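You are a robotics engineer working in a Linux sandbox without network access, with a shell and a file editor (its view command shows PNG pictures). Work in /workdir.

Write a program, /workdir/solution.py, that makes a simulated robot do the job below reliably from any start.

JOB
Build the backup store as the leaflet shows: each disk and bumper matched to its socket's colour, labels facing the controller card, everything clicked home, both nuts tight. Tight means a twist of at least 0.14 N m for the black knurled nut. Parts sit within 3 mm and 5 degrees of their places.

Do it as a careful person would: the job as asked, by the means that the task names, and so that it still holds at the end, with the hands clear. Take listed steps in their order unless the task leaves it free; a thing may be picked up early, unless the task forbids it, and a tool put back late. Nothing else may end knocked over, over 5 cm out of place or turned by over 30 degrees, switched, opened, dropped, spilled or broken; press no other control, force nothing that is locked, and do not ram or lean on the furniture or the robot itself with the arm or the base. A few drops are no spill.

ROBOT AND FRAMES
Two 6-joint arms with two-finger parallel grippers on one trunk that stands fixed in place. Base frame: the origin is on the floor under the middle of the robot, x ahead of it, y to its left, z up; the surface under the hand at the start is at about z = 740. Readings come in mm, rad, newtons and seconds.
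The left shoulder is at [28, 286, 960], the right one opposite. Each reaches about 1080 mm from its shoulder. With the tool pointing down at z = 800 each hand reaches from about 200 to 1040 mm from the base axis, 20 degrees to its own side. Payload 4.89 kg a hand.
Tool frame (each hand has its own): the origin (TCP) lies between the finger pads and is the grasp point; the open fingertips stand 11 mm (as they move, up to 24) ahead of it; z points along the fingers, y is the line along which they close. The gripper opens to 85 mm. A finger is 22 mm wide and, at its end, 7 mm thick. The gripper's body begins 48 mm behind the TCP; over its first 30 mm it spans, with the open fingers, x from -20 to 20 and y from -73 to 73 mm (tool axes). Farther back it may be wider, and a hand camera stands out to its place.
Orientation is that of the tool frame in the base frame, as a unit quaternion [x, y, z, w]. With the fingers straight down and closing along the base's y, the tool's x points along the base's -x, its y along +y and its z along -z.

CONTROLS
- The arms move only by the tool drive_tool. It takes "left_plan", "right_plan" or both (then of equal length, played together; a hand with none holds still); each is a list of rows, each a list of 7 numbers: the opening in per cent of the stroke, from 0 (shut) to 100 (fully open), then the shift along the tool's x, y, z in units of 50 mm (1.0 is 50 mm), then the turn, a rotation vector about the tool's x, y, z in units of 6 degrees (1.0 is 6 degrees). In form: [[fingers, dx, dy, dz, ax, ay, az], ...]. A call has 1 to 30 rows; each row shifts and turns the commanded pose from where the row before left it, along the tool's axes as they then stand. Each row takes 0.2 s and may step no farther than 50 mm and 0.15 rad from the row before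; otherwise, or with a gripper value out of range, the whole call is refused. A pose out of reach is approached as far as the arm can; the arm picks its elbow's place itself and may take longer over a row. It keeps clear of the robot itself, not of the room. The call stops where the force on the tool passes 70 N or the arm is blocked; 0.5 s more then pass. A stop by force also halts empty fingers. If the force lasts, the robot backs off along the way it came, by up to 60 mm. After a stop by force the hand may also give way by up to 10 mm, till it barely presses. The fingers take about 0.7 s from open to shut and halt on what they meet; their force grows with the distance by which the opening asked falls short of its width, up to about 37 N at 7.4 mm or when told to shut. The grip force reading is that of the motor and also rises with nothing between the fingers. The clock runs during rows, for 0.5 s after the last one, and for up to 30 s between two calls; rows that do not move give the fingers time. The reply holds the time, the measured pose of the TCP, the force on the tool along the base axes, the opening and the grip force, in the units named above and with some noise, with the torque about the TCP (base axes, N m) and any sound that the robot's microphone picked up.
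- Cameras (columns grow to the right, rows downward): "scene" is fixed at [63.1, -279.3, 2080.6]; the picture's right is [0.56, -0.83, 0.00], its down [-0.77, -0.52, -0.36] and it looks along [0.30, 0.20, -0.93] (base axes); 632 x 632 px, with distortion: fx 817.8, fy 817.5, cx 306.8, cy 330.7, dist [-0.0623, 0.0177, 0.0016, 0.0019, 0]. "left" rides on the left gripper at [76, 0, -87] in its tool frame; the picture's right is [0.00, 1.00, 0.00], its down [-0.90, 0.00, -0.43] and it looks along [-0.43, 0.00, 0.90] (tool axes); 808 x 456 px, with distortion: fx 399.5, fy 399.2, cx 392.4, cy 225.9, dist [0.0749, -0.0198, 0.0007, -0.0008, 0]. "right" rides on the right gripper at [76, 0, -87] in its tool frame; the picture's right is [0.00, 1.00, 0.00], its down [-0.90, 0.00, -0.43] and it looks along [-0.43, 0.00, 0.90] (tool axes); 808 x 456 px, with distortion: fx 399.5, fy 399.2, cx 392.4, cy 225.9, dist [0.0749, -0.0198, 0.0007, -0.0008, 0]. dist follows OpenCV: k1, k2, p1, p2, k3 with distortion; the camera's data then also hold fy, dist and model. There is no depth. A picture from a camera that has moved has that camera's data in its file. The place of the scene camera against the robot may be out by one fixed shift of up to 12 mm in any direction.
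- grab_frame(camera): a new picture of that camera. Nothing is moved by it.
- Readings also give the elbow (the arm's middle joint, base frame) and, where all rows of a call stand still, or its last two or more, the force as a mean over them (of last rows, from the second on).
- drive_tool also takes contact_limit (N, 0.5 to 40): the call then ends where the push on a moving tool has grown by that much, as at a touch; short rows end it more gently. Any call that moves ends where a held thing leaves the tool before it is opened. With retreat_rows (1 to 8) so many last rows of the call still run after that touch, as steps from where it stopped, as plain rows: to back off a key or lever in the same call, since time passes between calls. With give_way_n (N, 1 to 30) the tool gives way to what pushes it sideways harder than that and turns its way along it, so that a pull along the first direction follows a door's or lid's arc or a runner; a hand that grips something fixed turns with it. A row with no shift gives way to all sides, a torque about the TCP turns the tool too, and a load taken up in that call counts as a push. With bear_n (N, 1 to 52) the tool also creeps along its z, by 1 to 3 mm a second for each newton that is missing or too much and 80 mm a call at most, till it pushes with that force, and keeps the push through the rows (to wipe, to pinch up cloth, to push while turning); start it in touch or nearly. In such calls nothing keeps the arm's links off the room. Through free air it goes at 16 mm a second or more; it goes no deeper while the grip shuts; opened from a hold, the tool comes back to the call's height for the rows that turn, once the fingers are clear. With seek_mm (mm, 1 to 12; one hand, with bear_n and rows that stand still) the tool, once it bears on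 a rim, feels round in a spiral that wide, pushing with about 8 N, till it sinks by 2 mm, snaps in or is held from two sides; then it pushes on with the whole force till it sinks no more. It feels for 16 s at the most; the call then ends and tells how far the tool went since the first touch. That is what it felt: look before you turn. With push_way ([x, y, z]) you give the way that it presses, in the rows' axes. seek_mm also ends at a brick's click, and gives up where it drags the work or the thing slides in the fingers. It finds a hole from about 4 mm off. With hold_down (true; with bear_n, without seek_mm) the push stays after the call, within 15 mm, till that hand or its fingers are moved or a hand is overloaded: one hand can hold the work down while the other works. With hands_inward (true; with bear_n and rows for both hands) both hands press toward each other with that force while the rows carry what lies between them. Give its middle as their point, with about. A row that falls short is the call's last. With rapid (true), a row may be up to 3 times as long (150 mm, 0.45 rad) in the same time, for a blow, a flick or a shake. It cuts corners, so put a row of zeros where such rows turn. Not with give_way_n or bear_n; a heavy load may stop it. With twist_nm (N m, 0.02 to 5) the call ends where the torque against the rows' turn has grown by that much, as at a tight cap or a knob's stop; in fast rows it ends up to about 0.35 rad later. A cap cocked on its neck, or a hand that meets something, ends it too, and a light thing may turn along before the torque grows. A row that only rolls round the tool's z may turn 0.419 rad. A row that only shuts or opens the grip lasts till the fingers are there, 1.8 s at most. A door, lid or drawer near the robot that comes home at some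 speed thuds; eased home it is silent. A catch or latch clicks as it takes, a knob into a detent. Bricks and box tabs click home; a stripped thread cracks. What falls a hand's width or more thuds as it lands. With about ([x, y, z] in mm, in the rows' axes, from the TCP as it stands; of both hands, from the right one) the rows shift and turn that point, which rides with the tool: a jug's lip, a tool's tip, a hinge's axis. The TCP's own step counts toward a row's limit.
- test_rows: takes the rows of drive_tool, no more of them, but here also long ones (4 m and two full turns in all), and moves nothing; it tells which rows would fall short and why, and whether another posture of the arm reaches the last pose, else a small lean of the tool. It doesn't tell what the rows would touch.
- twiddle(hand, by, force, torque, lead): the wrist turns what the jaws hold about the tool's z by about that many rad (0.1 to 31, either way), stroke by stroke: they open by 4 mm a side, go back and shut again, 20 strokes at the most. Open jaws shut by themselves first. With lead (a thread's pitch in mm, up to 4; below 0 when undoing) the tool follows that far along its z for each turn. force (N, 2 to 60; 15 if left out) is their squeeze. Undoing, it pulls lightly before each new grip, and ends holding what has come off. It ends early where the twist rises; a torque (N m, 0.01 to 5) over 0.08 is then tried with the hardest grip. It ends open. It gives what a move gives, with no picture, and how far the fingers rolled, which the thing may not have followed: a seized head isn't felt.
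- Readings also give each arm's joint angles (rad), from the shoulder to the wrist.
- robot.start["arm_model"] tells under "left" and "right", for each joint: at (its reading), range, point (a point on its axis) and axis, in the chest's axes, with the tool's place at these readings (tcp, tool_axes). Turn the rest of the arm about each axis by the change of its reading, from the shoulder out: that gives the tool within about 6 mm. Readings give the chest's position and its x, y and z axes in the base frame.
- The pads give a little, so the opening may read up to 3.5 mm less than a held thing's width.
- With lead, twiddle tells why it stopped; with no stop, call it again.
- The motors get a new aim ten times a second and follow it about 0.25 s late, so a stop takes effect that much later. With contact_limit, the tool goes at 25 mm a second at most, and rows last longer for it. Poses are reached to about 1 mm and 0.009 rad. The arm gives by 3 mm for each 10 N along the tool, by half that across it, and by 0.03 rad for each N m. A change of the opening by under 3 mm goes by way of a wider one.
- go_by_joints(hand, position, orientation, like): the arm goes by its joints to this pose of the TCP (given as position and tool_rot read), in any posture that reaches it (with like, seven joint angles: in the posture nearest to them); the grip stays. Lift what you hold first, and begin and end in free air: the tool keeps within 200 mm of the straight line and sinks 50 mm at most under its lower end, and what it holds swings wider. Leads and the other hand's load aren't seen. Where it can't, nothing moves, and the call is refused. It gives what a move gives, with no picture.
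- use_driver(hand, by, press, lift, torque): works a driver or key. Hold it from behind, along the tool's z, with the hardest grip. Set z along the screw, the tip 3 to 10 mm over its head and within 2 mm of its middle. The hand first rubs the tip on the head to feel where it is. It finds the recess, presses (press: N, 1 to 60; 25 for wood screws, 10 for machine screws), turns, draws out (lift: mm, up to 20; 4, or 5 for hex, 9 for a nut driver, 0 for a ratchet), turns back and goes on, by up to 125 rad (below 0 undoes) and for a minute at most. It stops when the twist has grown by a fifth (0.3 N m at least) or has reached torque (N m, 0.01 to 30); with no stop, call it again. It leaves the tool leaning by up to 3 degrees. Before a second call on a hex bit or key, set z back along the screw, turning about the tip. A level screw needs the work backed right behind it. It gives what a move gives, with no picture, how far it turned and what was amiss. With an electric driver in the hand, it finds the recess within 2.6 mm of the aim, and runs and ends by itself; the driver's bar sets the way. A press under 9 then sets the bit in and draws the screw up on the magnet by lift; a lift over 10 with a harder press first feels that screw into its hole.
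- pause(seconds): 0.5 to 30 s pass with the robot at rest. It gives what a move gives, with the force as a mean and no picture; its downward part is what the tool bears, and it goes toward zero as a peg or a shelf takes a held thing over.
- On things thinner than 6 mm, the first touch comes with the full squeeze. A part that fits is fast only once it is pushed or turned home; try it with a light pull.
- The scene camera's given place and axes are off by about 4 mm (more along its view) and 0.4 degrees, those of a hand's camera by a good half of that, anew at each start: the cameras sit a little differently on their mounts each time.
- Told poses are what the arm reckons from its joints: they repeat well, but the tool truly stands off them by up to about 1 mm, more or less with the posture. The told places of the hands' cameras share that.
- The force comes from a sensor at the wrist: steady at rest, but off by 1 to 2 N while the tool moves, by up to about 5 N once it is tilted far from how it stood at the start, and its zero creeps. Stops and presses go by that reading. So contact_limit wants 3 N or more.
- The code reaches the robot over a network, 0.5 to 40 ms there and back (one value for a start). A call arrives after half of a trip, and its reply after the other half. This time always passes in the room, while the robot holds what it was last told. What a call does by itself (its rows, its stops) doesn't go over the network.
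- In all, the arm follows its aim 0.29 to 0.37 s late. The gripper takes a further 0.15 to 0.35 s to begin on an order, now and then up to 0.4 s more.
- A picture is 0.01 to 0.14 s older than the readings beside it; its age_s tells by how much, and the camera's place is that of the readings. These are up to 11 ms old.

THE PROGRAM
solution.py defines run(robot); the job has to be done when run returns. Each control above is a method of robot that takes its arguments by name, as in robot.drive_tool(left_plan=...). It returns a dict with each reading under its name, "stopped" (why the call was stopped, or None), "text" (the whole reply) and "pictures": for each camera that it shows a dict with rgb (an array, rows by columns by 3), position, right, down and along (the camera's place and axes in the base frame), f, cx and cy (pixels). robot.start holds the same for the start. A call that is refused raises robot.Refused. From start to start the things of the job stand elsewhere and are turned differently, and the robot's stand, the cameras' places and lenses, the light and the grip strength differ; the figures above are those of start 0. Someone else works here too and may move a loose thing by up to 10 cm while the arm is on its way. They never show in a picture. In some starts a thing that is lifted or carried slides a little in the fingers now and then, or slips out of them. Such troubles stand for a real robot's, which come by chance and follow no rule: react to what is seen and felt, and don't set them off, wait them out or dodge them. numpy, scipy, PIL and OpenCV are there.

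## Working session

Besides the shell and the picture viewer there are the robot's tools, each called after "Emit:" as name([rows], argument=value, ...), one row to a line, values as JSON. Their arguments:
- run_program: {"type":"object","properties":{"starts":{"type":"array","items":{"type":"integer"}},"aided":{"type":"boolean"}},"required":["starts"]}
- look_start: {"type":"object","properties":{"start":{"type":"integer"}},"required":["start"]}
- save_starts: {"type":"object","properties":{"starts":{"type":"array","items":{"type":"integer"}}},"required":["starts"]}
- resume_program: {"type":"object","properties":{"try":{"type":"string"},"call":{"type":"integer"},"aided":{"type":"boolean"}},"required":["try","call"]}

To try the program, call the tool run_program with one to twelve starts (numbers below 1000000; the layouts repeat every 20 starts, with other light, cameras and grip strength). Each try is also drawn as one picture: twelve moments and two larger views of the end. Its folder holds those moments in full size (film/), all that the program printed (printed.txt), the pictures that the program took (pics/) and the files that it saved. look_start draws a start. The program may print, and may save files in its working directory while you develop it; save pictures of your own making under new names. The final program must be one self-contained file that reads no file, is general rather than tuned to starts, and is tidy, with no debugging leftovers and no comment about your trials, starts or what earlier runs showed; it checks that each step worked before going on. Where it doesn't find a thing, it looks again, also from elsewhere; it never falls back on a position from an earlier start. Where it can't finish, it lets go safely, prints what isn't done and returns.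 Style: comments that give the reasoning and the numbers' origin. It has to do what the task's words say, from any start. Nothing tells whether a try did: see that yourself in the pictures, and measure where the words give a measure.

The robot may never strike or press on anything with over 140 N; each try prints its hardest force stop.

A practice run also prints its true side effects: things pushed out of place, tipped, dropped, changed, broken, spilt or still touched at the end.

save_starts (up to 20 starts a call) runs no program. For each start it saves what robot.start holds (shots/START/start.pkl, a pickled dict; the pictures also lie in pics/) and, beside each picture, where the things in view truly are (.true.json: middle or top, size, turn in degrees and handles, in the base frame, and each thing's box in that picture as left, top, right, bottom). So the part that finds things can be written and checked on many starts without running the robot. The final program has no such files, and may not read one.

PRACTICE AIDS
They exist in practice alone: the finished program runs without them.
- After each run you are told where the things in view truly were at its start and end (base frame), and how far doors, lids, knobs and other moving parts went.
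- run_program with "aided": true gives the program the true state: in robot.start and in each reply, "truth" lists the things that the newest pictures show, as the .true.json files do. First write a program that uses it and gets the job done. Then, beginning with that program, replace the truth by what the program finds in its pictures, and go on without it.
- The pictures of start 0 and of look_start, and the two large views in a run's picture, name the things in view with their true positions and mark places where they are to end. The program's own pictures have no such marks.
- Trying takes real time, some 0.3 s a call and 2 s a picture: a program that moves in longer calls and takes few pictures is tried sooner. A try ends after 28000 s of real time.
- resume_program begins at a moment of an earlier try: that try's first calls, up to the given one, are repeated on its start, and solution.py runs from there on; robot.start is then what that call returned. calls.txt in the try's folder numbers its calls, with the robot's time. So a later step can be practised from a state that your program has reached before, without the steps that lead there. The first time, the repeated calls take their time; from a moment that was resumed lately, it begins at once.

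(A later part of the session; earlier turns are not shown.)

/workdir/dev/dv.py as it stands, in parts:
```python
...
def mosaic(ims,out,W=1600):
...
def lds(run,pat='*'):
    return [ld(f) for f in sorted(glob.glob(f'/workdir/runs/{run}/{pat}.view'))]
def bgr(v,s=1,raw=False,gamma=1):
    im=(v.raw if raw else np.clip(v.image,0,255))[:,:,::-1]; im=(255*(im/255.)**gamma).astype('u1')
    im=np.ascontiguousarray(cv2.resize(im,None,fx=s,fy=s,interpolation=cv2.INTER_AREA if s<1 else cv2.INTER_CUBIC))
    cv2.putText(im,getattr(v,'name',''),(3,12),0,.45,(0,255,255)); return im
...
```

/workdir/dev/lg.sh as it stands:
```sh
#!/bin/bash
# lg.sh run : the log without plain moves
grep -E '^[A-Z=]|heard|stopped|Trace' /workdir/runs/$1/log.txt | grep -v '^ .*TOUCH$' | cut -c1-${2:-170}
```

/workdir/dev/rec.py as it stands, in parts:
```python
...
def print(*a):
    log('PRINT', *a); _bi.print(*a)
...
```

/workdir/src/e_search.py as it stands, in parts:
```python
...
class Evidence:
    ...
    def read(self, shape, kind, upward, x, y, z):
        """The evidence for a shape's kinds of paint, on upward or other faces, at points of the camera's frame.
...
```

Emit:
run_program(starts=[36,37,38,39,40,41,42,53])

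```text
start 36: the program ran to its end; ended at 1951 s after 948 calls; force stops 0; side effects: none; picture: runs/019_start36/film.png
truly, at the start (base frame, mm): drive store base middle [499.0, 28.0, 814.0], turned -92.0 degrees; case fan middle [502.0, -149.0, 781.0], turned -89.0 degrees; white dust filter middle [503.0, -203.0, 790.0], turned -89.0 degrees; top bar middle [639.0, -20.0, 753.0], turned -86.0 degrees; drive backplane middle [346.0, 34.0, 754.0], turned -89.0 degrees; grooved wall middle [361.0, 305.0, 771.0], turned -111.0 degrees; grooved wall middle [423.0, 268.0, 771.0], turned -87.0 degrees; red controller card middle [505.0, -261.0, 786.0], turned -89.0 degrees; red banded hard disk middle [508.0, 294.0, 796.0], turned -83.0 degrees; green banded hard disk middle [519.0, 210.0, 796.0], turned -83.0 degrees; blue banded hard disk middle [503.0, 335.0, 796.0], turned -83.0 degrees; yellow banded hard disk middle [514.0, 252.0, 796.0], turned -83.0 degrees; red bumper middle [622.0, -214.0, 747.0], turned 114.0 degrees; green bumper middle [383.0, -160.0, 747.0], turned 42.0 degrees; blue bumper middle [363.0, -246.0, 747.0], turned -83.0 degrees; yellow bumper middle [481.0, -374.0, 747.0], turned -50.0 degrees
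truly, at the end (base frame, mm): drive store base middle [497.0, 28.0, 814.0], turned -92.0 degrees; case fan middle [500.0, 106.0, 787.0], turned -91.0 degrees; white dust filter middle [500.0, 126.0, 796.0], turned -92.0 degrees; top bar middle [497.0, 28.0, 884.0], turned -92.0 degrees; drive backplane middle [497.0, 28.0, 758.0], turned -91.0 degrees; grooved wall middle [535.0, 27.0, 783.0], turned -92.0 degrees; grooved wall middle [460.0, 29.0, 783.0], turned -91.0 degrees; red controller card middle [495.0, -55.0, 792.0], turned -91.0 degrees; red banded hard disk middle [498.0, 70.0, 813.0], turned -92.0 degrees; green banded hard disk middle [498.0, 42.0, 813.0], turned -92.0 degrees; yellow banded hard disk middle [496.0, -14.0, 813.0], turned -92.0 degrees; red bumper middle [498.0, 70.0, 864.0], turned 88.0 degrees; green bumper middle [498.0, 42.0, 864.0], turned 88.0 degrees; blue bumper middle [497.0, 14.0, 864.0], turned -92.0 degrees; yellow bumper middle [496.0, -14.0, 864.0], turned 88.0 degrees; black knurled nut middle [501.0, 142.0, 884.0], turned -85.0 degrees
backplane: it slipped out of the fingers
blue disk: it is no longer where it was
green disk: it is no longer where it was
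red disk: it is no longer where it was
red bumper: it is no longer where it was
bar: it is no longer where it was
The store is built.

start 37: the program ran to its end; ended at 1846 s after 881 calls; force stops 0; side effects: none; picture: runs/019_start37/film.png
truly, at the start (base frame, mm): drive store base middle [478.0, 115.0, 814.0], turned -94.0 degrees; case fan middle [502.0, -77.0, 781.0], turned -93.0 degrees; white dust filter middle [500.0, -131.0, 790.0], turned -93.0 degrees; top bar middle [628.0, 98.0, 753.0], turned 84.0 degrees; drive backplane middle [369.0, 157.0, 754.0], turned -84.0 degrees; grooved wall middle [364.0, 304.0, 771.0], turned -113.0 degrees; grooved wall middle [511.0, 360.0, 771.0], turned -77.0 degrees; red controller card middle [497.0, -189.0, 786.0], turned -93.0 degrees; red banded hard disk middle [603.0, 384.0, 796.0], turned -93.0 degrees; green banded hard disk middle [599.0, 300.0, 796.0], turned -93.0 degrees; blue banded hard disk middle [605.0, 426.0, 796.0], turned -93.0 degrees; yellow banded hard disk middle [601.0, 342.0, 796.0], turned -93.0 degrees; red bumper middle [395.0, -129.0, 747.0], turned -110.0 degrees; green bumper middle [359.0, -22.0, 747.0], turned -158.0 degrees; blue bumper middle [438.0, -276.0, 747.0], turned -123.0 degrees; yellow bumper middle [615.0, -213.0, 747.0], turned -123.0 degrees
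truly, at the end (base frame, mm): drive store base middle [477.0, 115.0, 814.0], turned -94.0 degrees; case fan middle [482.0, 192.0, 787.0], turned -94.0 degrees; white dust filter middle [483.0, 212.0, 796.0], turned -94.0 degrees; top bar middle [477.0, 114.0, 884.0], turned 86.0 degrees; drive backplane middle [477.0, 115.0, 758.0], turned -94.0 degrees; grooved wall middle [440.0, 117.0, 783.0], turned -94.0 degrees; red controller card middle [471.0, 32.0, 792.0], turned -94.0 degrees; red banded hard disk middle [480.0, 157.0, 813.0], turned -94.0 degrees; green banded hard disk middle [478.0, 129.0, 813.0], turned -94.0 degrees; blue banded hard disk middle [476.0, 101.0, 813.0], turned -94.0 degrees; yellow banded hard disk middle [474.0, 73.0, 813.0], turned -94.0 degrees; red bumper middle [480.0, 157.0, 864.0], turned -94.0 degrees; green bumper middle [478.0, 129.0, 864.0], turned -94.0 degrees; blue bumper middle [476.0, 101.0, 864.0], turned -94.0 degrees; yellow bumper middle [474.0, 73.0, 864.0], turned -94.0 degrees; black knurled nut middle [469.0, 1.0, 884.0], turned -155.0 degrees
nut: the fingers met something on their way to it
nut: the fingers met something on their way to it
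nut: the fingers met something on their way to it
nut: the fingers met something on their way to it
nut: the fingers met something on their way to it
The store is built.

start 38: the program ran to its end; ended at 1510 s after 737 calls; force stops 0; side effects: none; picture: runs/019_start38/film.png
truly, at the start (base frame, mm): drive store base middle [387.0, -60.0, 814.0], turned -94.0 degrees; case fan middle [413.0, -241.0, 781.0], turned -90.0 degrees; white dust filter middle [413.0, -295.0, 790.0], turned -90.0 degrees; top bar middle [525.0, 113.0, 753.0], turned -84.0 degrees; drive backplane middle [248.0, -82.0, 754.0], turned -100.0 degrees; grooved wall middle [273.0, 213.0, 771.0], turned -96.0 degrees; grooved wall middle [319.0, 166.0, 771.0], turned -89.0 degrees; red controller card middle [413.0, -353.0, 786.0], turned -90.0 degrees; red banded hard disk middle [404.0, 205.0, 796.0], turned -78.0 degrees; green banded hard disk middle [422.0, 123.0, 796.0], turned -78.0 degrees; blue banded hard disk middle [396.0, 246.0, 796.0], turned -78.0 degrees; yellow banded hard disk middle [413.0, 164.0, 796.0], turned -78.0 degrees; red bumper middle [312.0, -305.0, 747.0], turned 23.0 degrees; green bumper middle [560.0, -305.0, 747.0], turned 172.0 degrees; blue bumper middle [501.0, -451.0, 747.0], turned -36.0 degrees; yellow bumper middle [230.0, -329.0, 747.0], turned -6.0 degrees
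truly, at the end (base frame, mm): drive store base middle [386.0, -60.0, 814.0], turned -95.0 degrees; case fan middle [393.0, 18.0, 787.0], turned -95.0 degrees; white dust filter middle [394.0, 37.0, 796.0], turned -95.0 degrees; top bar middle [386.0, -61.0, 884.0], turned -95.0 degrees; grooved wall middle [423.0, -63.0, 783.0], turned -95.0 degrees; grooved wall middle [348.0, -57.0, 783.0], turned -95.0 degrees; red controller card middle [378.0, -143.0, 792.0], turned -95.0 degrees; red banded hard disk middle [389.0, -18.0, 813.0], turned -95.0 degrees; green banded hard disk middle [387.0, -46.0, 813.0], turned -95.0 degrees; blue banded hard disk middle [384.0, -74.0, 813.0], turned -95.0 degrees; yellow banded hard disk middle [382.0, -102.0, 813.0], turned -95.0 degrees; red bumper middle [389.0, -18.0, 864.0], turned 85.0 degrees; green bumper middle [387.0, -46.0, 864.0], turned -95.0 degrees; blue bumper middle [384.0, -74.0, 864.0], turned 86.0 degrees; yellow bumper middle [382.0, -102.0, 864.0], turned 85.0 degrees; black knurled nut middle [376.0, -174.0, 884.0], turned 44.0 degrees
yellow bumper: the right arm cannot get there
nut: it is not between the fingers
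The store is built.

start 39: the program ran to its end; ended at 2784 s after 1344 calls; force stops 0; side effects: none; picture: runs/019_start39/film.png
truly, at the start (base frame, mm): drive store base middle [497.0, -104.0, 814.0], turned -97.0 degrees; case fan middle [525.0, -308.0, 781.0], turned -92.0 degrees; white dust filter middle [523.0, -362.0, 790.0], turned -92.0 degrees; top bar middle [624.0, -68.0, 753.0], turned 87.0 degrees; drive backplane middle [375.0, -158.0, 754.0], turned -87.0 degrees; grooved wall middle [363.0, 149.0, 771.0], turned -92.0 degrees; grooved wall middle [419.0, 156.0, 771.0], turned -99.0 degrees; red controller card middle [520.0, -420.0, 786.0], turned -92.0 degrees; red banded hard disk middle [549.0, 181.0, 796.0], turned -94.0 degrees; green banded hard disk middle [543.0, 97.0, 796.0], turned -94.0 degrees; blue banded hard disk middle [551.0, 223.0, 796.0], turned -94.0 degrees; yellow banded hard disk middle [546.0, 139.0, 796.0], turned -94.0 degrees; red bumper middle [332.0, -430.0, 747.0], turned -151.0 degrees; green bumper middle [361.0, -314.0, 747.0], turned -92.0 degrees; blue bumper middle [633.0, -292.0, 747.0], turned 103.0 degrees; yellow bumper middle [418.0, -435.0, 747.0], turned 66.0 degrees
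truly, at the end (base frame, mm): drive store base middle [496.0, -103.0, 814.0], turned -97.0 degrees; case fan middle [506.0, -26.0, 787.0], turned -97.0 degrees; white dust filter middle [508.0, -6.0, 796.0], turned -97.0 degrees; top bar middle [496.0, -104.0, 884.0], turned 82.0 degrees; drive backplane middle [496.0, -103.0, 758.0], turned -97.0 degrees; grooved wall middle [533.0, -108.0, 783.0], turned -97.0 degrees; grooved wall middle [459.0, -99.0, 783.0], turned -97.0 degrees; red controller card middle [485.0, -186.0, 792.0], turned -97.0 degrees; red banded hard disk middle [501.0, -62.0, 813.0], turned -97.0 degrees; green banded hard disk middle [497.0, -89.0, 813.0], turned -97.0 degrees; blue banded hard disk middle [494.0, -117.0, 813.0], turned -97.0 degrees; yellow banded hard disk middle [490.0, -145.0, 813.0], turned -97.0 degrees; red bumper middle [501.0, -62.0, 864.0], turned -97.0 degrees; green bumper middle [497.0, -89.0, 864.0], turned -97.0 degrees; blue bumper middle [494.0, -117.0, 864.0], turned -97.0 degrees; yellow bumper middle [490.0, -145.0, 864.0], turned 83.0 degrees
card: it slipped out of the fingers
card: the fingers met something on their way to it
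green disk: it is no longer where it was
red disk: it is no longer where it was
red disk: it is not to be seen
blue bumper: it is no longer where it was
bar: it is no longer where it was
The store is built.

start 40: the program ran to its end; ended at 1389 s after 675 calls; force stops 0; side effects: none; picture: runs/019_start40/film.png
truly, at the start (base frame, mm): drive store base middle [484.0, -30.0, 814.0], turned -89.0 degrees; case fan middle [513.0, -241.0, 781.0], turned -90.0 degrees; white dust filter middle [513.0, -295.0, 790.0], turned -90.0 degrees; top bar middle [613.0, 172.0, 753.0], turned 86.0 degrees; drive backplane middle [354.0, -13.0, 754.0], turned -87.0 degrees; grooved wall middle [346.0, 228.0, 771.0], turned -103.0 degrees; grooved wall middle [414.0, 197.0, 771.0], turned -71.0 degrees; red controller card middle [513.0, -353.0, 786.0], turned -90.0 degrees; red banded hard disk middle [513.0, 232.0, 796.0], turned -88.0 degrees; green banded hard disk middle [516.0, 148.0, 796.0], turned -88.0 degrees; blue banded hard disk middle [511.0, 274.0, 796.0], turned -88.0 degrees; yellow banded hard disk middle [514.0, 190.0, 796.0], turned -88.0 degrees; red bumper middle [383.0, -264.0, 747.0], turned -98.0 degrees; green bumper middle [646.0, -344.0, 747.0], turned -89.0 degrees; blue bumper middle [607.0, -271.0, 747.0], turned -161.0 degrees; yellow bumper middle [364.0, -388.0, 747.0], turned -127.0 degrees
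truly, at the end (base frame, mm): drive store base middle [484.0, -30.0, 814.0], turned -89.0 degrees; case fan middle [483.0, 48.0, 787.0], turned -89.0 degrees; white dust filter middle [482.0, 68.0, 796.0], turned -89.0 degrees; top bar middle [483.0, -30.0, 884.0], turned 91.0 degrees; drive backplane middle [484.0, -30.0, 758.0], turned -89.0 degrees; grooved wall middle [521.0, -29.0, 783.0], turned -89.0 degrees; grooved wall middle [446.0, -30.0, 783.0], turned -89.0 degrees; red controller card middle [485.0, -113.0, 792.0], turned -89.0 degrees; red banded hard disk middle [483.0, 12.0, 813.0], turned -89.0 degrees; green banded hard disk middle [483.0, -16.0, 813.0], turned -89.0 degrees; blue banded hard disk middle [484.0, -44.0, 813.0], turned -89.0 degrees; yellow banded hard disk middle [484.0, -72.0, 813.0], turned -89.0 degrees; red bumper middle [483.0, 12.0, 864.0], turned -89.0 degrees; green bumper middle [483.0, -16.0, 864.0], turned -89.0 degrees; blue bumper middle [484.0, -44.0, 864.0], turned -89.0 degrees; yellow bumper middle [484.0, -72.0, 864.0], turned -89.0 degrees
The store is built.

start 41: the program ran to its end; ended at 1471 s after 707 calls; force stops 0; side effects: none; picture: runs/019_start41/film.png
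truly, at the start (base frame, mm): drive store base middle [453.0, -115.0, 814.0], turned -92.0 degrees; case fan middle [463.0, -291.0, 781.0], turned -90.0 degrees; white dust filter middle [463.0, -345.0, 790.0], turned -90.0 degrees; top bar middle [579.0, -96.0, 753.0], turned -91.0 degrees; drive backplane middle [326.0, -8.0, 754.0], turned -97.0 degrees; grooved wall middle [302.0, 138.0, 771.0], turned -88.0 degrees; grooved wall middle [354.0, 179.0, 771.0], turned -111.0 degrees; red controller card middle [463.0, -403.0, 786.0], turned -90.0 degrees; red banded hard disk middle [488.0, 174.0, 796.0], turned -69.0 degrees; green banded hard disk middle [518.0, 96.0, 796.0], turned -69.0 degrees; blue banded hard disk middle [473.0, 214.0, 796.0], turned -69.0 degrees; yellow banded hard disk middle [503.0, 135.0, 796.0], turned -69.0 degrees; red bumper middle [604.0, -302.0, 747.0], turned 118.0 degrees; green bumper middle [331.0, -311.0, 747.0], turned -103.0 degrees; blue bumper middle [626.0, -371.0, 747.0], turned 86.0 degrees; yellow bumper middle [405.0, -477.0, 747.0], turned -55.0 degrees
truly, at the end (base frame, mm): drive store base middle [452.0, -115.0, 814.0], turned -93.0 degrees; case fan middle [456.0, -37.0, 787.0], turned -92.0 degrees; white dust filter middle [457.0, -17.0, 796.0], turned -93.0 degrees; top bar middle [453.0, -116.0, 884.0], turned -93.0 degrees; drive backplane middle [452.0, -115.0, 758.0], turned -93.0 degrees; grooved wall middle [415.0, -114.0, 783.0], turned -92.0 degrees; grooved wall middle [490.0, -117.0, 783.0], turned -93.0 degrees; red controller card middle [449.0, -199.0, 792.0], turned -92.0 degrees; red banded hard disk middle [454.0, -73.0, 813.0], turned -92.0 degrees; green banded hard disk middle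 [453.0, -101.0, 813.0], turned -93.0 degrees; blue banded hard disk middle [452.0, -129.0, 813.0], turned -92.0 degrees; yellow banded hard disk middle [451.0, -157.0, 813.0], turned -92.0 degrees; red bumper middle [454.0, -73.0, 864.0], turned 88.0 degrees; green bumper middle [453.0, -101.0, 864.0], turned -93.0 degrees; blue bumper middle [452.0, -129.0, 864.0], turned 87.0 degrees; yellow bumper middle [451.0, -157.0, 864.0], turned 87.0 degrees
blue bumper: it is not between the fingers
The store is built.

start 42: the program ran to its end; ended at 1432 s after 672 calls; force stops 0; side effects: none; picture: runs/019_start42/film.png
truly, at the start (base frame, mm): drive store base middle [470.0, -50.0, 814.0], turned -89.0 degrees; case fan middle [513.0, -241.0, 781.0], turned -90.0 degrees; white dust filter middle [513.0, -295.0, 790.0], turned -90.0 degrees; top bar middle [642.0, -79.0, 753.0], turned 92.0 degrees; drive backplane middle [345.0, -23.0, 754.0], turned -87.0 degrees; grooved wall middle [356.0, 240.0, 771.0], turned -92.0 degrees; grooved wall middle [387.0, 201.0, 771.0], turned -91.0 degrees; red controller card middle [513.0, -353.0, 786.0], turned -90.0 degrees; red banded hard disk middle [496.0, 230.0, 796.0], turned -88.0 degrees; green banded hard disk middle [500.0, 146.0, 796.0], turned -88.0 degrees; blue banded hard disk middle [495.0, 272.0, 796.0], turned -88.0 degrees; yellow banded hard disk middle [498.0, 188.0, 796.0], turned -88.0 degrees; red bumper middle [361.0, -398.0, 747.0], turned 55.0 degrees; green bumper middle [603.0, -445.0, 747.0], turned 131.0 degrees; blue bumper middle [371.0, -318.0, 747.0], turned -32.0 degrees; yellow bumper middle [409.0, -222.0, 747.0], turned 125.0 degrees
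truly, at the end (base frame, mm): drive store base middle [469.0, -50.0, 814.0], turned -89.0 degrees; case fan middle [468.0, 28.0, 787.0], turned -89.0 degrees; white dust filter middle [467.0, 48.0, 796.0], turned -89.0 degrees; top bar middle [469.0, -49.0, 884.0], turned 91.0 degrees; drive backplane middle [469.0, -50.0, 758.0], turned -89.0 degrees; grooved wall middle [506.0, -49.0, 783.0], turned -89.0 degrees; grooved wall middle [431.0, -50.0, 783.0], turned -89.0 degrees; red controller card middle [470.0, -133.0, 792.0], turned -90.0 degrees; red banded hard disk middle [468.0, -8.0, 813.0], turned -89.0 degrees; green banded hard disk middle [468.0, -36.0, 813.0], turned -89.0 degrees; blue banded hard disk middle [469.0, -64.0, 813.0], turned -89.0 degrees; yellow banded hard disk middle [469.0, -92.0, 813.0], turned -89.0 degrees; red bumper middle [468.0, -8.0, 864.0], turned 91.0 degrees; green bumper middle [468.0, -36.0, 864.0], turned -89.0 degrees; blue bumper middle [469.0, -64.0, 864.0], turned 91.0 degrees; yellow bumper middle [469.0, -92.0, 864.0], turned 91.0 degrees
The store is built.

start 53: the program ran to its end; ended at 3874 s after 1940 calls; force stops 0; side effects: none; picture: runs/019_start53/film.png
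truly, at the start (base frame, mm): drive store base middle [417.0, -40.0, 814.0], turned 89.0 degrees; case fan middle [454.0, -216.0, 781.0], turned -86.0 degrees; white dust filter middle [458.0, -270.0, 790.0], turned -86.0 degrees; top bar middle [564.0, -82.0, 753.0], turned 84.0 degrees; drive backplane middle [294.0, -20.0, 754.0], turned -93.0 degrees; grooved wall middle [310.0, 215.0, 771.0], turned -101.0 degrees; grooved wall middle [426.0, 233.0, 771.0], turned -75.0 degrees; red controller card middle [463.0, -328.0, 786.0], turned -86.0 degrees; red banded hard disk middle [546.0, 234.0, 796.0], turned -95.0 degrees; green banded hard disk middle [538.0, 151.0, 796.0], turned -95.0 degrees; blue banded hard disk middle [549.0, 276.0, 796.0], turned -95.0 degrees; yellow banded hard disk middle [542.0, 193.0, 796.0], turned -95.0 degrees; red bumper middle [310.0, -137.0, 747.0], turned -178.0 degrees; green bumper middle [366.0, -275.0, 747.0], turned -178.0 degrees; blue bumper middle [339.0, -364.0, 747.0], turned -89.0 degrees; yellow bumper middle [394.0, -447.0, 747.0], turned -76.0 degrees
truly, at the end (base frame, mm): drive store base middle [417.0, -40.0, 814.0], turned 89.0 degrees; case fan middle [416.0, -118.0, 787.0], turned 89.0 degrees; white dust filter middle [415.0, -138.0, 796.0], turned -91.0 degrees; top bar middle [564.0, -82.0, 753.0], turned 84.0 degrees; drive backplane middle [417.0, -40.0, 758.0], turned 89.0 degrees; grooved wall middle [380.0, -40.0, 783.0], turned -91.0 degrees; grooved wall middle [454.0, -41.0, 783.0], turned -91.0 degrees; red controller card middle [419.0, 43.0, 792.0], turned 89.0 degrees; red banded hard disk middle [546.0, 234.0, 796.0], turned -95.0 degrees; green banded hard disk middle [538.0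, 151.0, 796.0], turned -95.0 degrees; blue banded hard disk middle [549.0, 276.0, 796.0], turned -95.0 degrees; yellow banded hard disk middle [542.0, 193.0, 796.0], turned -95.0 degrees; red bumper middle [310.0, -137.0, 747.0], turned -178.0 degrees; green bumper middle [366.0, -275.0, 747.0], turned -178.0 degrees; blue bumper middle [339.0, -364.0, 747.0], turned -89.0 degrees; yellow bumper middle [394.0, -447.0, 747.0], turned -76.0 degrees
wall: it is not to be seen
wall: it is not to be seen
wall: zero-size array to reduction operation minimum which has no identity
wall: it is not to be seen
wall: it is not to be seen
wall: zero-size array to reduction operation minimum which has no identity
wall: it is not to be seen
wall: it is not to be seen
wall: zero-size array to reduction operation minimum which has no identity
wall: it is not to be seen
wall: it is not to be seen
yellow disk: it is not to be seen
yellow disk: it is not to be seen
yellow disk: it is not to be seen
yellow disk: it is not to be seen
yellow disk: it is not to be seen
yellow disk: it is not to be seen
yellow disk: it is not to be seen
yellow disk: it is not to be seen
yellow disk: it is not to be seen
yellow disk: it is not to be seen
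yellow disk: it is not to be seen
yellow disk: it is not to be seen
Not done: yellow disk, blue disk, green disk, red disk, yellow bumper, blue bumper, green bumper, red bumper, bar, nut, nut
```

```bash
cd /workdir; dev/lg.sh 019_start53 170 | grep -E '^(==|SURVEY|PRINT|TAKE|SEARCH|EXAMINE|SIGHT|INSPECT|END)' | sed 's/true -//g' | head -40; cat > dev/t1.py <<'E'
exec(open('/workdir/dev/dv.py').read())
vs=lds('019_start53','*survey')
print([(v.name[:5],np.round(v.gain,2)) for v in vs])
mosaic([bgr(v,.5,raw=True) for v in vs[-12:]],'v/a.png',1616)
E
python3 dev/t1.py
```

```text
SURVEY cpu 45 missing ['wall', 'wall', 'yellow disk', 'blue disk', 'green disk', 'red disk'] base (417.0,-38.2,740.0 / 0.1,-0.1,89.1) ['(0.8,0.2,-3.6 / 0.2,0.1,0.1)', '(2
== backplane call 44 cpu 46
INSPECT backplane ['1.38', '1.38'] moved (0.9,-0.9,1.1 / -0.0,-0.0,-0.2) 
TAKE backplane right seats w37 cost 0.5 lean 0 m7 ['1.60'] opening 36.7
== wall call 81 cpu 52
SIGHT cpu 10 ['-0.10', '1.50', '1.22', '1.14', '1.14', '1.50', '1.14', '0.70', '0.64', '0.71', '0.64', '0.93', '0.63', '0.47', '0.73'] ['', ''] None
SIGHT cpu 4 ['1.58', '1.19', '1.40', '1.58', '1.59', '0.88', '0.91'] ['', ''] None
EXAMINE 1.59 (309.7,214.9,740.7 / -0.0,-0.0,-101.0) tilt 0 
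SEARCH cpu 16 wall (309.7,214.9,740.0 / -0.0,-0.0,-101.0) 
INSPECT wall ['1.49', '1.48'] moved (0.1,0.2,0.0 / -0.0,0.0,-0.0) 
TAKE wall left seats w12 cost -0.0 lean 0 m7 ['1.14'] opening 11.6
== wall call 173 cpu 74
SIGHT cpu 10 ['0.06', '1.08', '1.31', '0.88', '0.75', '0.65', '0.68', '0.86', '0.97', '0.91', '1.10', '1.05', '0.56', '0.72', '0.46'] ['', ''] None
SIGHT cpu 5 ['0.02', '0.40', '0.47', '0.51', '0.43', '0.45', '0.32', '0.21', '0.31', '0.22', '0.29'] [''] None
EXAMINE 0.57 (644.0,-593.1,806.7 / -108.2,132.9,-6.9) tilt 170 
SIGHT cpu 4 ['0.40', '0.55', '0.48', '0.47', '0.60', '0.45', '0.55'] [] None
EXAMINE 0.33 (430.7,-606.2,796.4 / -125.4,9.2,113.8) tilt 95 
SEARCH cpu 22 wall None None
PRINT wall: it is not to be seen
== wall call 237 cpu 96
SIGHT cpu 8 ['-0.14', '0.91', '0.98', '0.86', '0.70', '1.12', '1.07', '0.74', '0.68', '0.84', '0.66'] [''] None
SIGHT cpu 4 ['0.42', '0.66', '0.52', '0.54', '0.50', '0.55', '0.44', '0.41'] ['', ''] None
EXAMINE 0.55 (389.2,-628.5,807.4 / -119.0,38.4,33.9) tilt 122 
SEARCH cpu 14 wall None None
PRINT wall: it is not to be seen
== wall call 289 cpu 110
SIGHT cpu 16 ['0.01', '0.89', '1.09', '1.18', '0.89', '0.76', '0.80', '0.61', '0.76', '0.68', '1.01', '0.45'] ['', ''] None
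SEARCH cpu 17 wall None None
PRINT wall: zero-size array to reduction operation minimum which has no identity
== wall call 343 cpu 128
SIGHT cpu 11 ['0.00', '0.91', '0.83', '0.79', '0.65', '0.64', '0.65', '0.80', '0.55', '0.72', '0.55', '0.93', '0.70', '0.71', '0.52'] ['', ''] None
SIGHT cpu 3 ['0.33', '0.53', '0.57', '0.45', '0.47', '0.41'] [] None
EXAMINE 0.26 (367.8,-616.5,794.7 / -106.4,-33.1,-114.4) tilt 87 
SIGHT cpu 4 ['-0.21', '0.42', '0.50', '0.28', '0.30', '0.17', '0.25', '0.17', '0.08'] [''] None
EXAMINE 0.77 (645.0,-592.8,814.1 / 117.0,-131.1,-3.4) tilt 175 
SIGHT cpu 3 ['0.31', '0.53', '0.36', '0.44', '0.52', '0.48', '0.28'] [''] None
EXAMINE 0.68 (365.3,-621.6,760.3 / 21.1,50.4,46.0) tilt 53 
SEARCH cpu 26 wall None None
PRINT wall: it is not to be seen
== wall call 421 cpu 153
[('001_l', array([1.23, 1.24, 1.23], dtype=float32)), ('002_l', array([1.23, 1.24, 1.23], dtype=float32)), ('003_l', array([1.01, 1.02, 1.  ], dtype=float32)), ('004_l', array([1.27, 1.26, 1.24], dtype=float32)), ('005_l', array([1.13, 1.13, 1.12], dtype=float32)), ('006_l', array([1.14, 1.14, 1.12], dtype=float32)), ('007_l', array([0.92, 1.09, 1.21], dtype=float32)), ('008_l', array([0.9 , 1.07, 1.2 ], dtype=float32)), ('009_r', array([1.03, 1.06, 1.07], dtype=float32)), ('010_r', array([1.11, 1.14, 1.15], dtype=float32)), ('011_r', array([1.09, 1.12, 1.13], dtype=float32)), ('012_r', array([1.  , 1.04, 1.05], dtype=float32)), ('013_r', array([1.05, 1.09, 1.1 ], dtype=float32)), ('014_r', array([1.01, 1.05, 1.06], dtype=float32))]
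```

View /workdir/v/a.png

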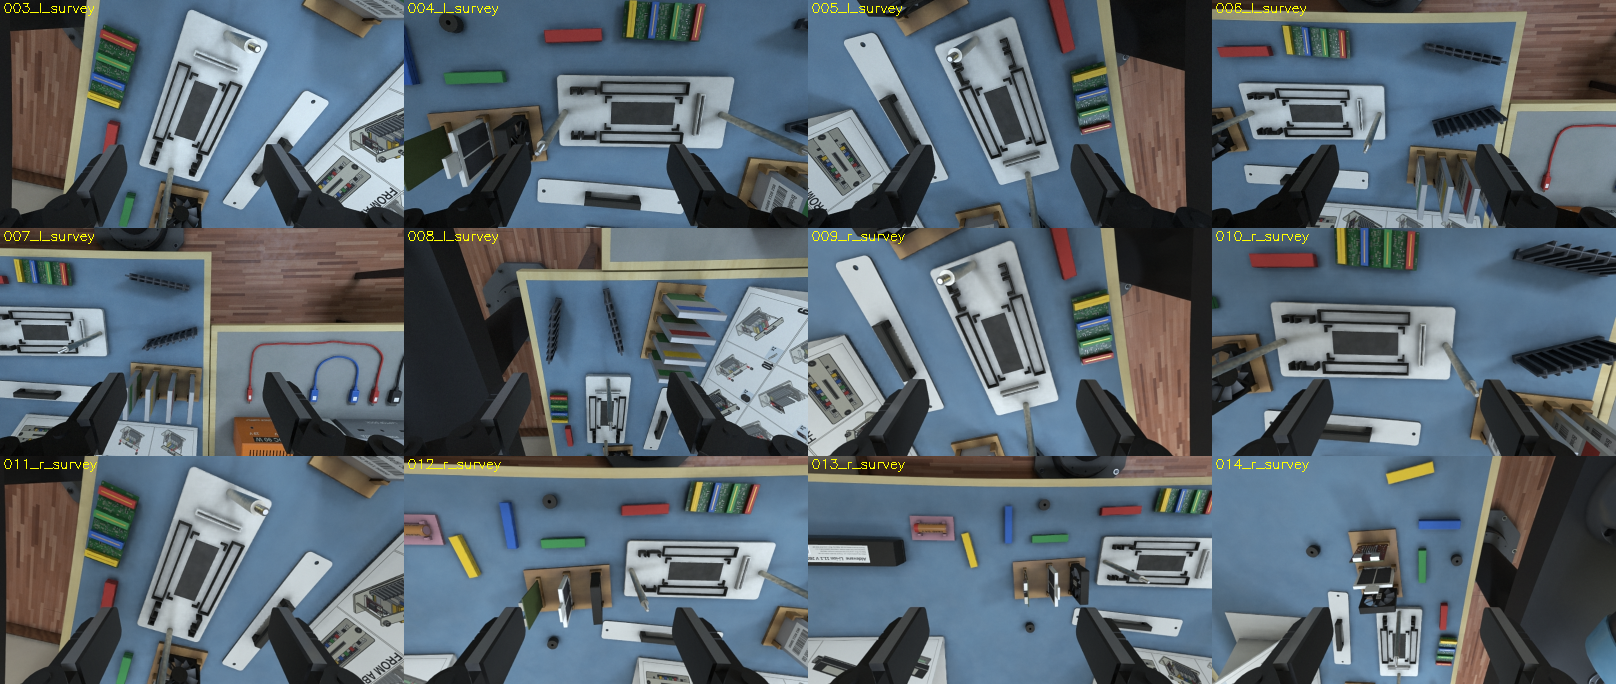

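```bash
cd /workdir; ls; ls src dev; wc -l src/*; cat src/c_vision.py
```

```text
__pycache__
dev
o0
o1
pics
runs
shots
solution.py
src
src_old1
src_old2
src_old3
src_old4
src_old5
src_old6
src_old7
start0
v
dev:
a1.py
a2.py
a3.py
a4.py
a5.py
a6.py
b1.py
b10.py
b2.py
b3.py
b4.py
b5.py
b6.py
b7.py
b8.py
b9.py
cal1.py
cal2.py
cal3.py
cal4.py
cams0.pkl
col.pk
col.py
col2.py
col3.py
d1.py
d2.py
drop.py
ds.py
dv.py
e1.py
e2.py
e3.py
e4.py
e5.py
e6.py
e7.py
e8.py
g1.py
g2.py
geo.py
h1.py
lg.sh
m1.py
mk.sh
p1.py
p2.py
reach.py
rec.py
s1.py
s2.py
s3.py
s4.py
show.py
sub.py
t1.py
t2.py
t3.py
t4.py
t5.py
t6.py
t7.py
t8.py
vw.py
w1.py
w2.py
w3.py
w4.py
w5.py
w6.py
x_near.py
xlib.py

src:
a_core.py
b_shapes.py
c_vision.py
d_parts.py
e_search.py
f_hand.py
g_holds.py
h_scene.py
i_arms.py
j_job.py
    75 src/a_core.py
   160 src/b_shapes.py
   230 src/c_vision.py
    98 src/d_parts.py
   282 src/e_search.py
   197 src/f_hand.py
   179 src/g_holds.py
   305 src/h_scene.py
   281 src/i_arms.py
   371 src/j_job.py
  2178 total


# ------------------------------------------------------------------ pictures

def balance(rgb):
    """The gains that give the bench, a picture's commonest bluish colour, its usual one."""
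    coarse = cv2.resize(rgb, None, fx=.125, fy=.125, interpolation=cv2.INTER_AREA).reshape(-1, 3).astype(float) + 1
    blue, green = coarse[:, 2] / coarse[:, 0], coarse[:, 1] / coarse[:, 0]
    bench = coarse[(blue > 1.1) & (blue < 2.6) & (green > 1.08) & (coarse[:, 2] > .9 * coarse[:, 1])
                   & (coarse[:, 1] > 55)]
    if len(bench) < 50:
        return np.ones(3)
    tint = np.median(bench / bench[:, 1:2], 0)
    return PAINT['bench'] / (tint * np.percentile(bench[:, 1], 60))


@functools.lru_cache(2)
def lens_map(focal, centre, dist, size):
    """For each pixel of a picture without distortion, the pixel of the real one."""
    K = np.array([[focal[0], 0, centre[0]], [0, focal[1], centre[1]], [0, 0, 1]])
    return cv2.initUndistortRectifyMap(K, np.array(dist), None, K, size, cv2.CV_32FC2)[0]


class View:
    """One picture of a hand camera, with the camera's pose and the hand's pose and opening."""

    def __init__(self, picture, hand=None, tool=None, opening=85.):
        self.hand, self.tool, self.opening = hand, tool, opening
        self.told = np.eye(4)
        axes = np.array([picture['right'], picture['down'], picture['along']], float).T
        self.told[:3, :3] = Rotation.from_matrix(axes).as_matrix()
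        self.told[:3, 3] = picture['position']
        self.camera = self.told
        self.focal = np.array([picture['f'], picture.get('fy', picture['f'])], float)
        self.centre = np.array([picture['cx'], picture['cy']], float)
        self.dist = np.array(picture.get('dist', np.zeros(5)), float)
        self.rgb = np.ascontiguousarray(picture['rgb'])
        self.gain, self.size = balance(self.rgb).astype(np.float32), np.array(self.rgb.shape[1::-1])

    def evidence(self):
        return Evidence(self)

    def pixels(self, in_camera):
        """Where points given in the camera's frame show (OpenCV's lens model)."""
        depth = np.maximum(in_camera[..., 2], 1.)
        x, y = np.clip(in_camera[..., 0] / depth, -1.6, 1.6), np.clip(in_camera[..., 1] / depth, -1.2, 1.2)
        k1, k2, p1, p2, k3 = self.dist
        r = x * x + y * y
        gain = 1 + r * (k1 + r * (k2 + r * k3))
        return self.centre + self.focal * np.stack([x * gain + 2 * p1 * x * y + p2 * (r + 2 * x * x),
                                                    y * gain + p1 * (r + 2 * y * y) + 2 * p2 * x * y], -1)

    def project(self, points):
        return self.pixels(apply(inv(self.camera), points))

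    def rays(self, pixels):
        """Unit rays through pixels, in the base frame."""
        K = np.array([[self.focal[0], 0, self.centre[0]], [0, self.focal[1], self.centre[1]], [0, 0, 1]])
        flat = cv2.undistortPoints(np.asarray(pixels, float).reshape(-1, 1, 2), K, self.dist)[:, 0]
        return unit(np.c_[flat, np.ones(len(flat))]) @ self.camera[:3, :3].T

    def inside(self, pixels, margin=2):
        return np.all((pixels >= margin) & (pixels <= self.size - 1 - margin), -1)

    def sample(self, pixels):
        """The balanced colours at an array of pixels of any shape."""
        flat = pixels.reshape(-1, 2).astype(np.float32)
        grid = np.resize(flat, (len(flat) // 1024 + 1, 1024, 2))        # remap takes under 32767 a side
        out = cv2.remap(self.rgb, grid, None, cv2.INTER_LINEAR, borderMode=cv2.BORDER_REPLICATE)
        return out.reshape(-1, 3)[:len(flat)].reshape(*pixels.shape[:-1], 3) * self.gain


# ------------------------------------------------------------------ fitting shapes to edges

def cast(bodies, origin, rays):
    """Distance, paint, face normal and number of what each ray meets first among (shape, pose) pairs (bench: -1)."""
    depth = np.where(rays[:, 2] < -1e-3, (BENCH_Z - origin[2]) / np.minimum(rays[:, 2], -1e-3), 1e4) + .3
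    paint, body = np.full(len(rays), PAINT_INDEX['bench']), np.full(len(rays), -1)
    normal = np.tile([0., 0., 1.], (len(rays), 1))
    for k, (shape, T) in enumerate(bodies):
        o, d = apply(inv(T), origin), rays @ T[:3, :3]
        within = np.flatnonzero(np.isfinite(enter_boxes(shape.bounds[None], o, d)[0][0]))
        for near in (within[first:first + 3000] for first in range(0, len(within), 3000)):     # to spare memory
            t, p, n = shape.hit(o, d[near])
            first = t < depth[near]
            chosen = near[first]
            depth[chosen], paint[chosen], normal[chosen], body[chosen] = t[first], p[first], n[first] @ T[:3, :3].T, k
    return depth, paint, normal, body


def shaded(paint, normal):
    """The colour to expect: the light comes from above, so upright faces show about 0.6 as bright."""
    return PAINT_RGB[paint] * (.6 + .4 * np.maximum(normal[:, 2], -.3))[:, None]


class Outline:
    """The points of a shape's edges that a view should show, each with the change of colour across it."""

    def __init__(self, view, shape, T, others, reach, clear=2.5):
        self.view = view
        eye = view.camera[:3, 3]
        points, tangents = shape.edges(apply(inv(T), eye))
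        world = apply(T, points)
        at = view.project(world)
        along = view.project(apply(T, points + tangents)) - at
        end_on = norm(along) * norm(world - eye) / view.focal[0] < .15
        keep = view.inside(at, 4) & ~end_on & ((world - eye) @ view.camera[:3, 2] > 20)
        points, world, at, along = points[keep], world[keep], at[keep], unit(along[keep])
        across = along[:, ::-1] * [1, -1]
        self.points, self.at, self.across, self.change = points, at, across, np.zeros((len(at), 3))
        if not len(at):
            return
        bodies = [(shape, T)] + list(others) + gripper_bodies(view)
        steps = np.array([-clear, -.8, .8, clear])
        rays = np.r_[unit(world - eye), view.rays(at + steps[:, None, None] * across)]
        depth, paint, normal, body = cast(bodies, eye, rays)
        colour = shaded(paint, normal).reshape(5, -1, 3)
        paint, own = paint.reshape(5, -1), body.reshape(5, -1) == 0
        # What lies behind the shape is taken from the picture, just beyond where the edge is sought.
        for side, near, far in ((-1, 2, 1), (1, 3, 4)):
            behind = view.sample(at + side * (reach + np.array([1., 2.]))[:, None, None] * across).mean(0)
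            colour[near][~own[near]] = behind[~own[near]]
            colour[far][~own[far]] = behind[~own[far]]
        change = colour[3] - colour[2]
        # A second edge close by would pull the measure toward itself, unless it is much the fainter one.
        crowd = np.maximum(norm(colour[1] - colour[2]), norm(colour[4] - colour[3]))
        hidden = (paint == UNKNOWN) & (own | (body.reshape(5, -1) > len(others)))
        keep = ((depth[:len(at)] > norm(world - eye) - 1.) & (norm(change) > 18) & (crowd < .45 * norm(change))
                & ~hidden.any(0) & (own[2] | own[3]))
        self.points, self.at, self.across, self.change = points[keep], at[keep], across[keep], change[keep]

    def profile(self, reach):
        """Offsets across each edge (px) and how steeply the picture changes there in the expected way."""
        offsets = np.arange(-reach - 1, reach + 1.01, .5)
        along = self.across[:, ::-1] * [-1, 1]
        pixels = (self.at[:, None, None] + offsets[None, :, None, None] * self.across[:, None, None]
                  + np.array([-2, -.7, .7, 2])[None, None, :, None] * along[:, None, None])
        level = np.einsum('nkc,nc->nk', self.view.sample(pixels).mean(2), unit(self.change))
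        return offsets[1:-1], level[:, 2:] - level[:, :-2]

    def match(self, reach):
        """Find each edge within reach px: sets found (pixels) and weight (0 where none shows)."""
        self.found, self.weight = self.at, np.zeros(len(self.at))
        if not len(self.at):
            return self
        offsets, slope = self.profile(reach)
        middle = slope[:, 1:-1]
        peak = (middle >= slope[:, :-2]) & (middle > slope[:, 2:])
        # A blurred edge climbs by about 0.4 of its step per px; steeper ones are no likelier to be ours.
        usual = .4 * norm(self.change)[:, None]
        merit = peak * np.minimum(middle, usual) * np.exp(-.5 * (offsets[1:-1] / reach) ** 2)
        best, row = merit.argmax(1) + 1, np.arange(len(slope))
        before, top, after = slope[row, best - 1], slope[row, best], slope[row, best + 1]
        fine = np.clip(.5 * (before - after) / np.minimum(before - 2 * top + after, -1e-6), -1, 1)
        self.found = self.at + (offsets[best] + .5 * fine)[:, None] * self.across
        shows = (merit.max(1) > 0) & (top > np.maximum(3., .18 * usual[:, 0]))
        self.weight = shows * np.clip(top / 20., .2, 1.)
        return self

    def misses(self, in_camera):
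        """Distance (px) from each edge, with the shape at this pose in the camera's frame, to the one found."""
        return np.sum((self.view.pixels(apply(in_camera, self.points)) - self.found) * self.across, 1)


def solve(misses, weight, x, sigma, scale):
    """Robust least squares (Tukey's weights, cut off at scale px), with x drawn to 0 by its spread sigma.

    An edge point counts as good to 0.6 px: neighbours share their errors."""
    free = np.flatnonzero(sigma > 0)
    x = x.copy()
    for cut in (2.5 * scale, 1.5 * scale, scale, scale):
        r = misses(x)
        J = np.array([(misses(x + 1e-3 * np.eye(len(x))[k]) - r) / 1e-3 for k in free]).T
        w = weight * np.maximum(1 - (r / cut) ** 2, 0) ** 2 / .6 ** 2
        H = J.T @ (w[:, None] * J) + np.diag(sigma[free] ** -2.)
        x[free] -= np.linalg.solve(H, J.T @ (w * r) + x[free] / sigma[free] ** 2)
    return x


class Fit:
    """A shape's pose refined on the edges in some views.

    sigma is how far the guess may be off: mm along, then degrees about, the axes of frame (0: not at all).
    riders are further shapes, with their poses in the shape's frame, that move with it.
    share is the part of the expected edge points that were found within 1 px."""

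    def __init__(self, views, shape, guess, sigma, others=(), reaches=(6, 3, 1.5), frame=np.eye(4), riders=()):
        sigma = np.asarray(sigma, float)
        pivot = apply(inv(frame) @ guess, shape.middle)
        members = [(shape, np.eye(4))] + list(riders)

        def placed(x):
            return frame @ nudged(inv(frame) @ guess, x, pivot)

        def misses(x):
            T = placed(x)
            return np.concatenate([o.misses(inv(o.view.camera) @ T @ S) for o, S in self.outlines])

        x = np.zeros(6)
        for reach in reaches:
            bodies = [(member, placed(x) @ S) for member, S in members]
            self.outlines = [(Outline(v, *bodies[k], bodies[:k] + bodies[k + 1:] + list(others), reach).match(reach), S)
                             for v in views for k, (_, S) in enumerate(members)]
            weight = np.concatenate([o.weight for o, _ in self.outlines])
            x = solve(misses, weight, x, sigma, max(.5 * reach, 1.))
        self.pose, self.expected, self.found = placed(x), len(weight), np.sum((np.abs(misses(x)) < 1) & (weight > 0))
        self.share = self.found / (self.expected + 10)          # few edges prove little


def calibrate(views, base, mount):
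    """The camera's true place on the hand and the base's pose, from views of the base from several sides."""
    sigma = np.array([3, 3, .1, .05, .05, 2] + [3, 3, 3, .5, .5, .5])       # the base lies flat on the bench

    def placed(x):
        return nudged(base, x[:6], base[:3, 3]), mount @ pose(x[6:9], x[9:])

    def misses(x):
        T, camera = placed(x)
        return np.concatenate([o.misses(inv(o.view.tool @ camera) @ T) for o in outlines])

    x = np.zeros(12)
    for reach in (8, 4, 2, 1.5, None):
        for view in views:
            view.camera = view.tool @ placed(x)[1]
        if reach:
            outlines = [Outline(v, BASE, placed(x)[0], (), reach).match(reach) for v in views]
            weight = np.concatenate([o.weight for o in outlines])
            x = solve(misses, weight, x, sigma, max(.5 * reach, 1.))
    return *placed(x), np.mean((np.abs(misses(x)) < 1) & (weight > 0))
```

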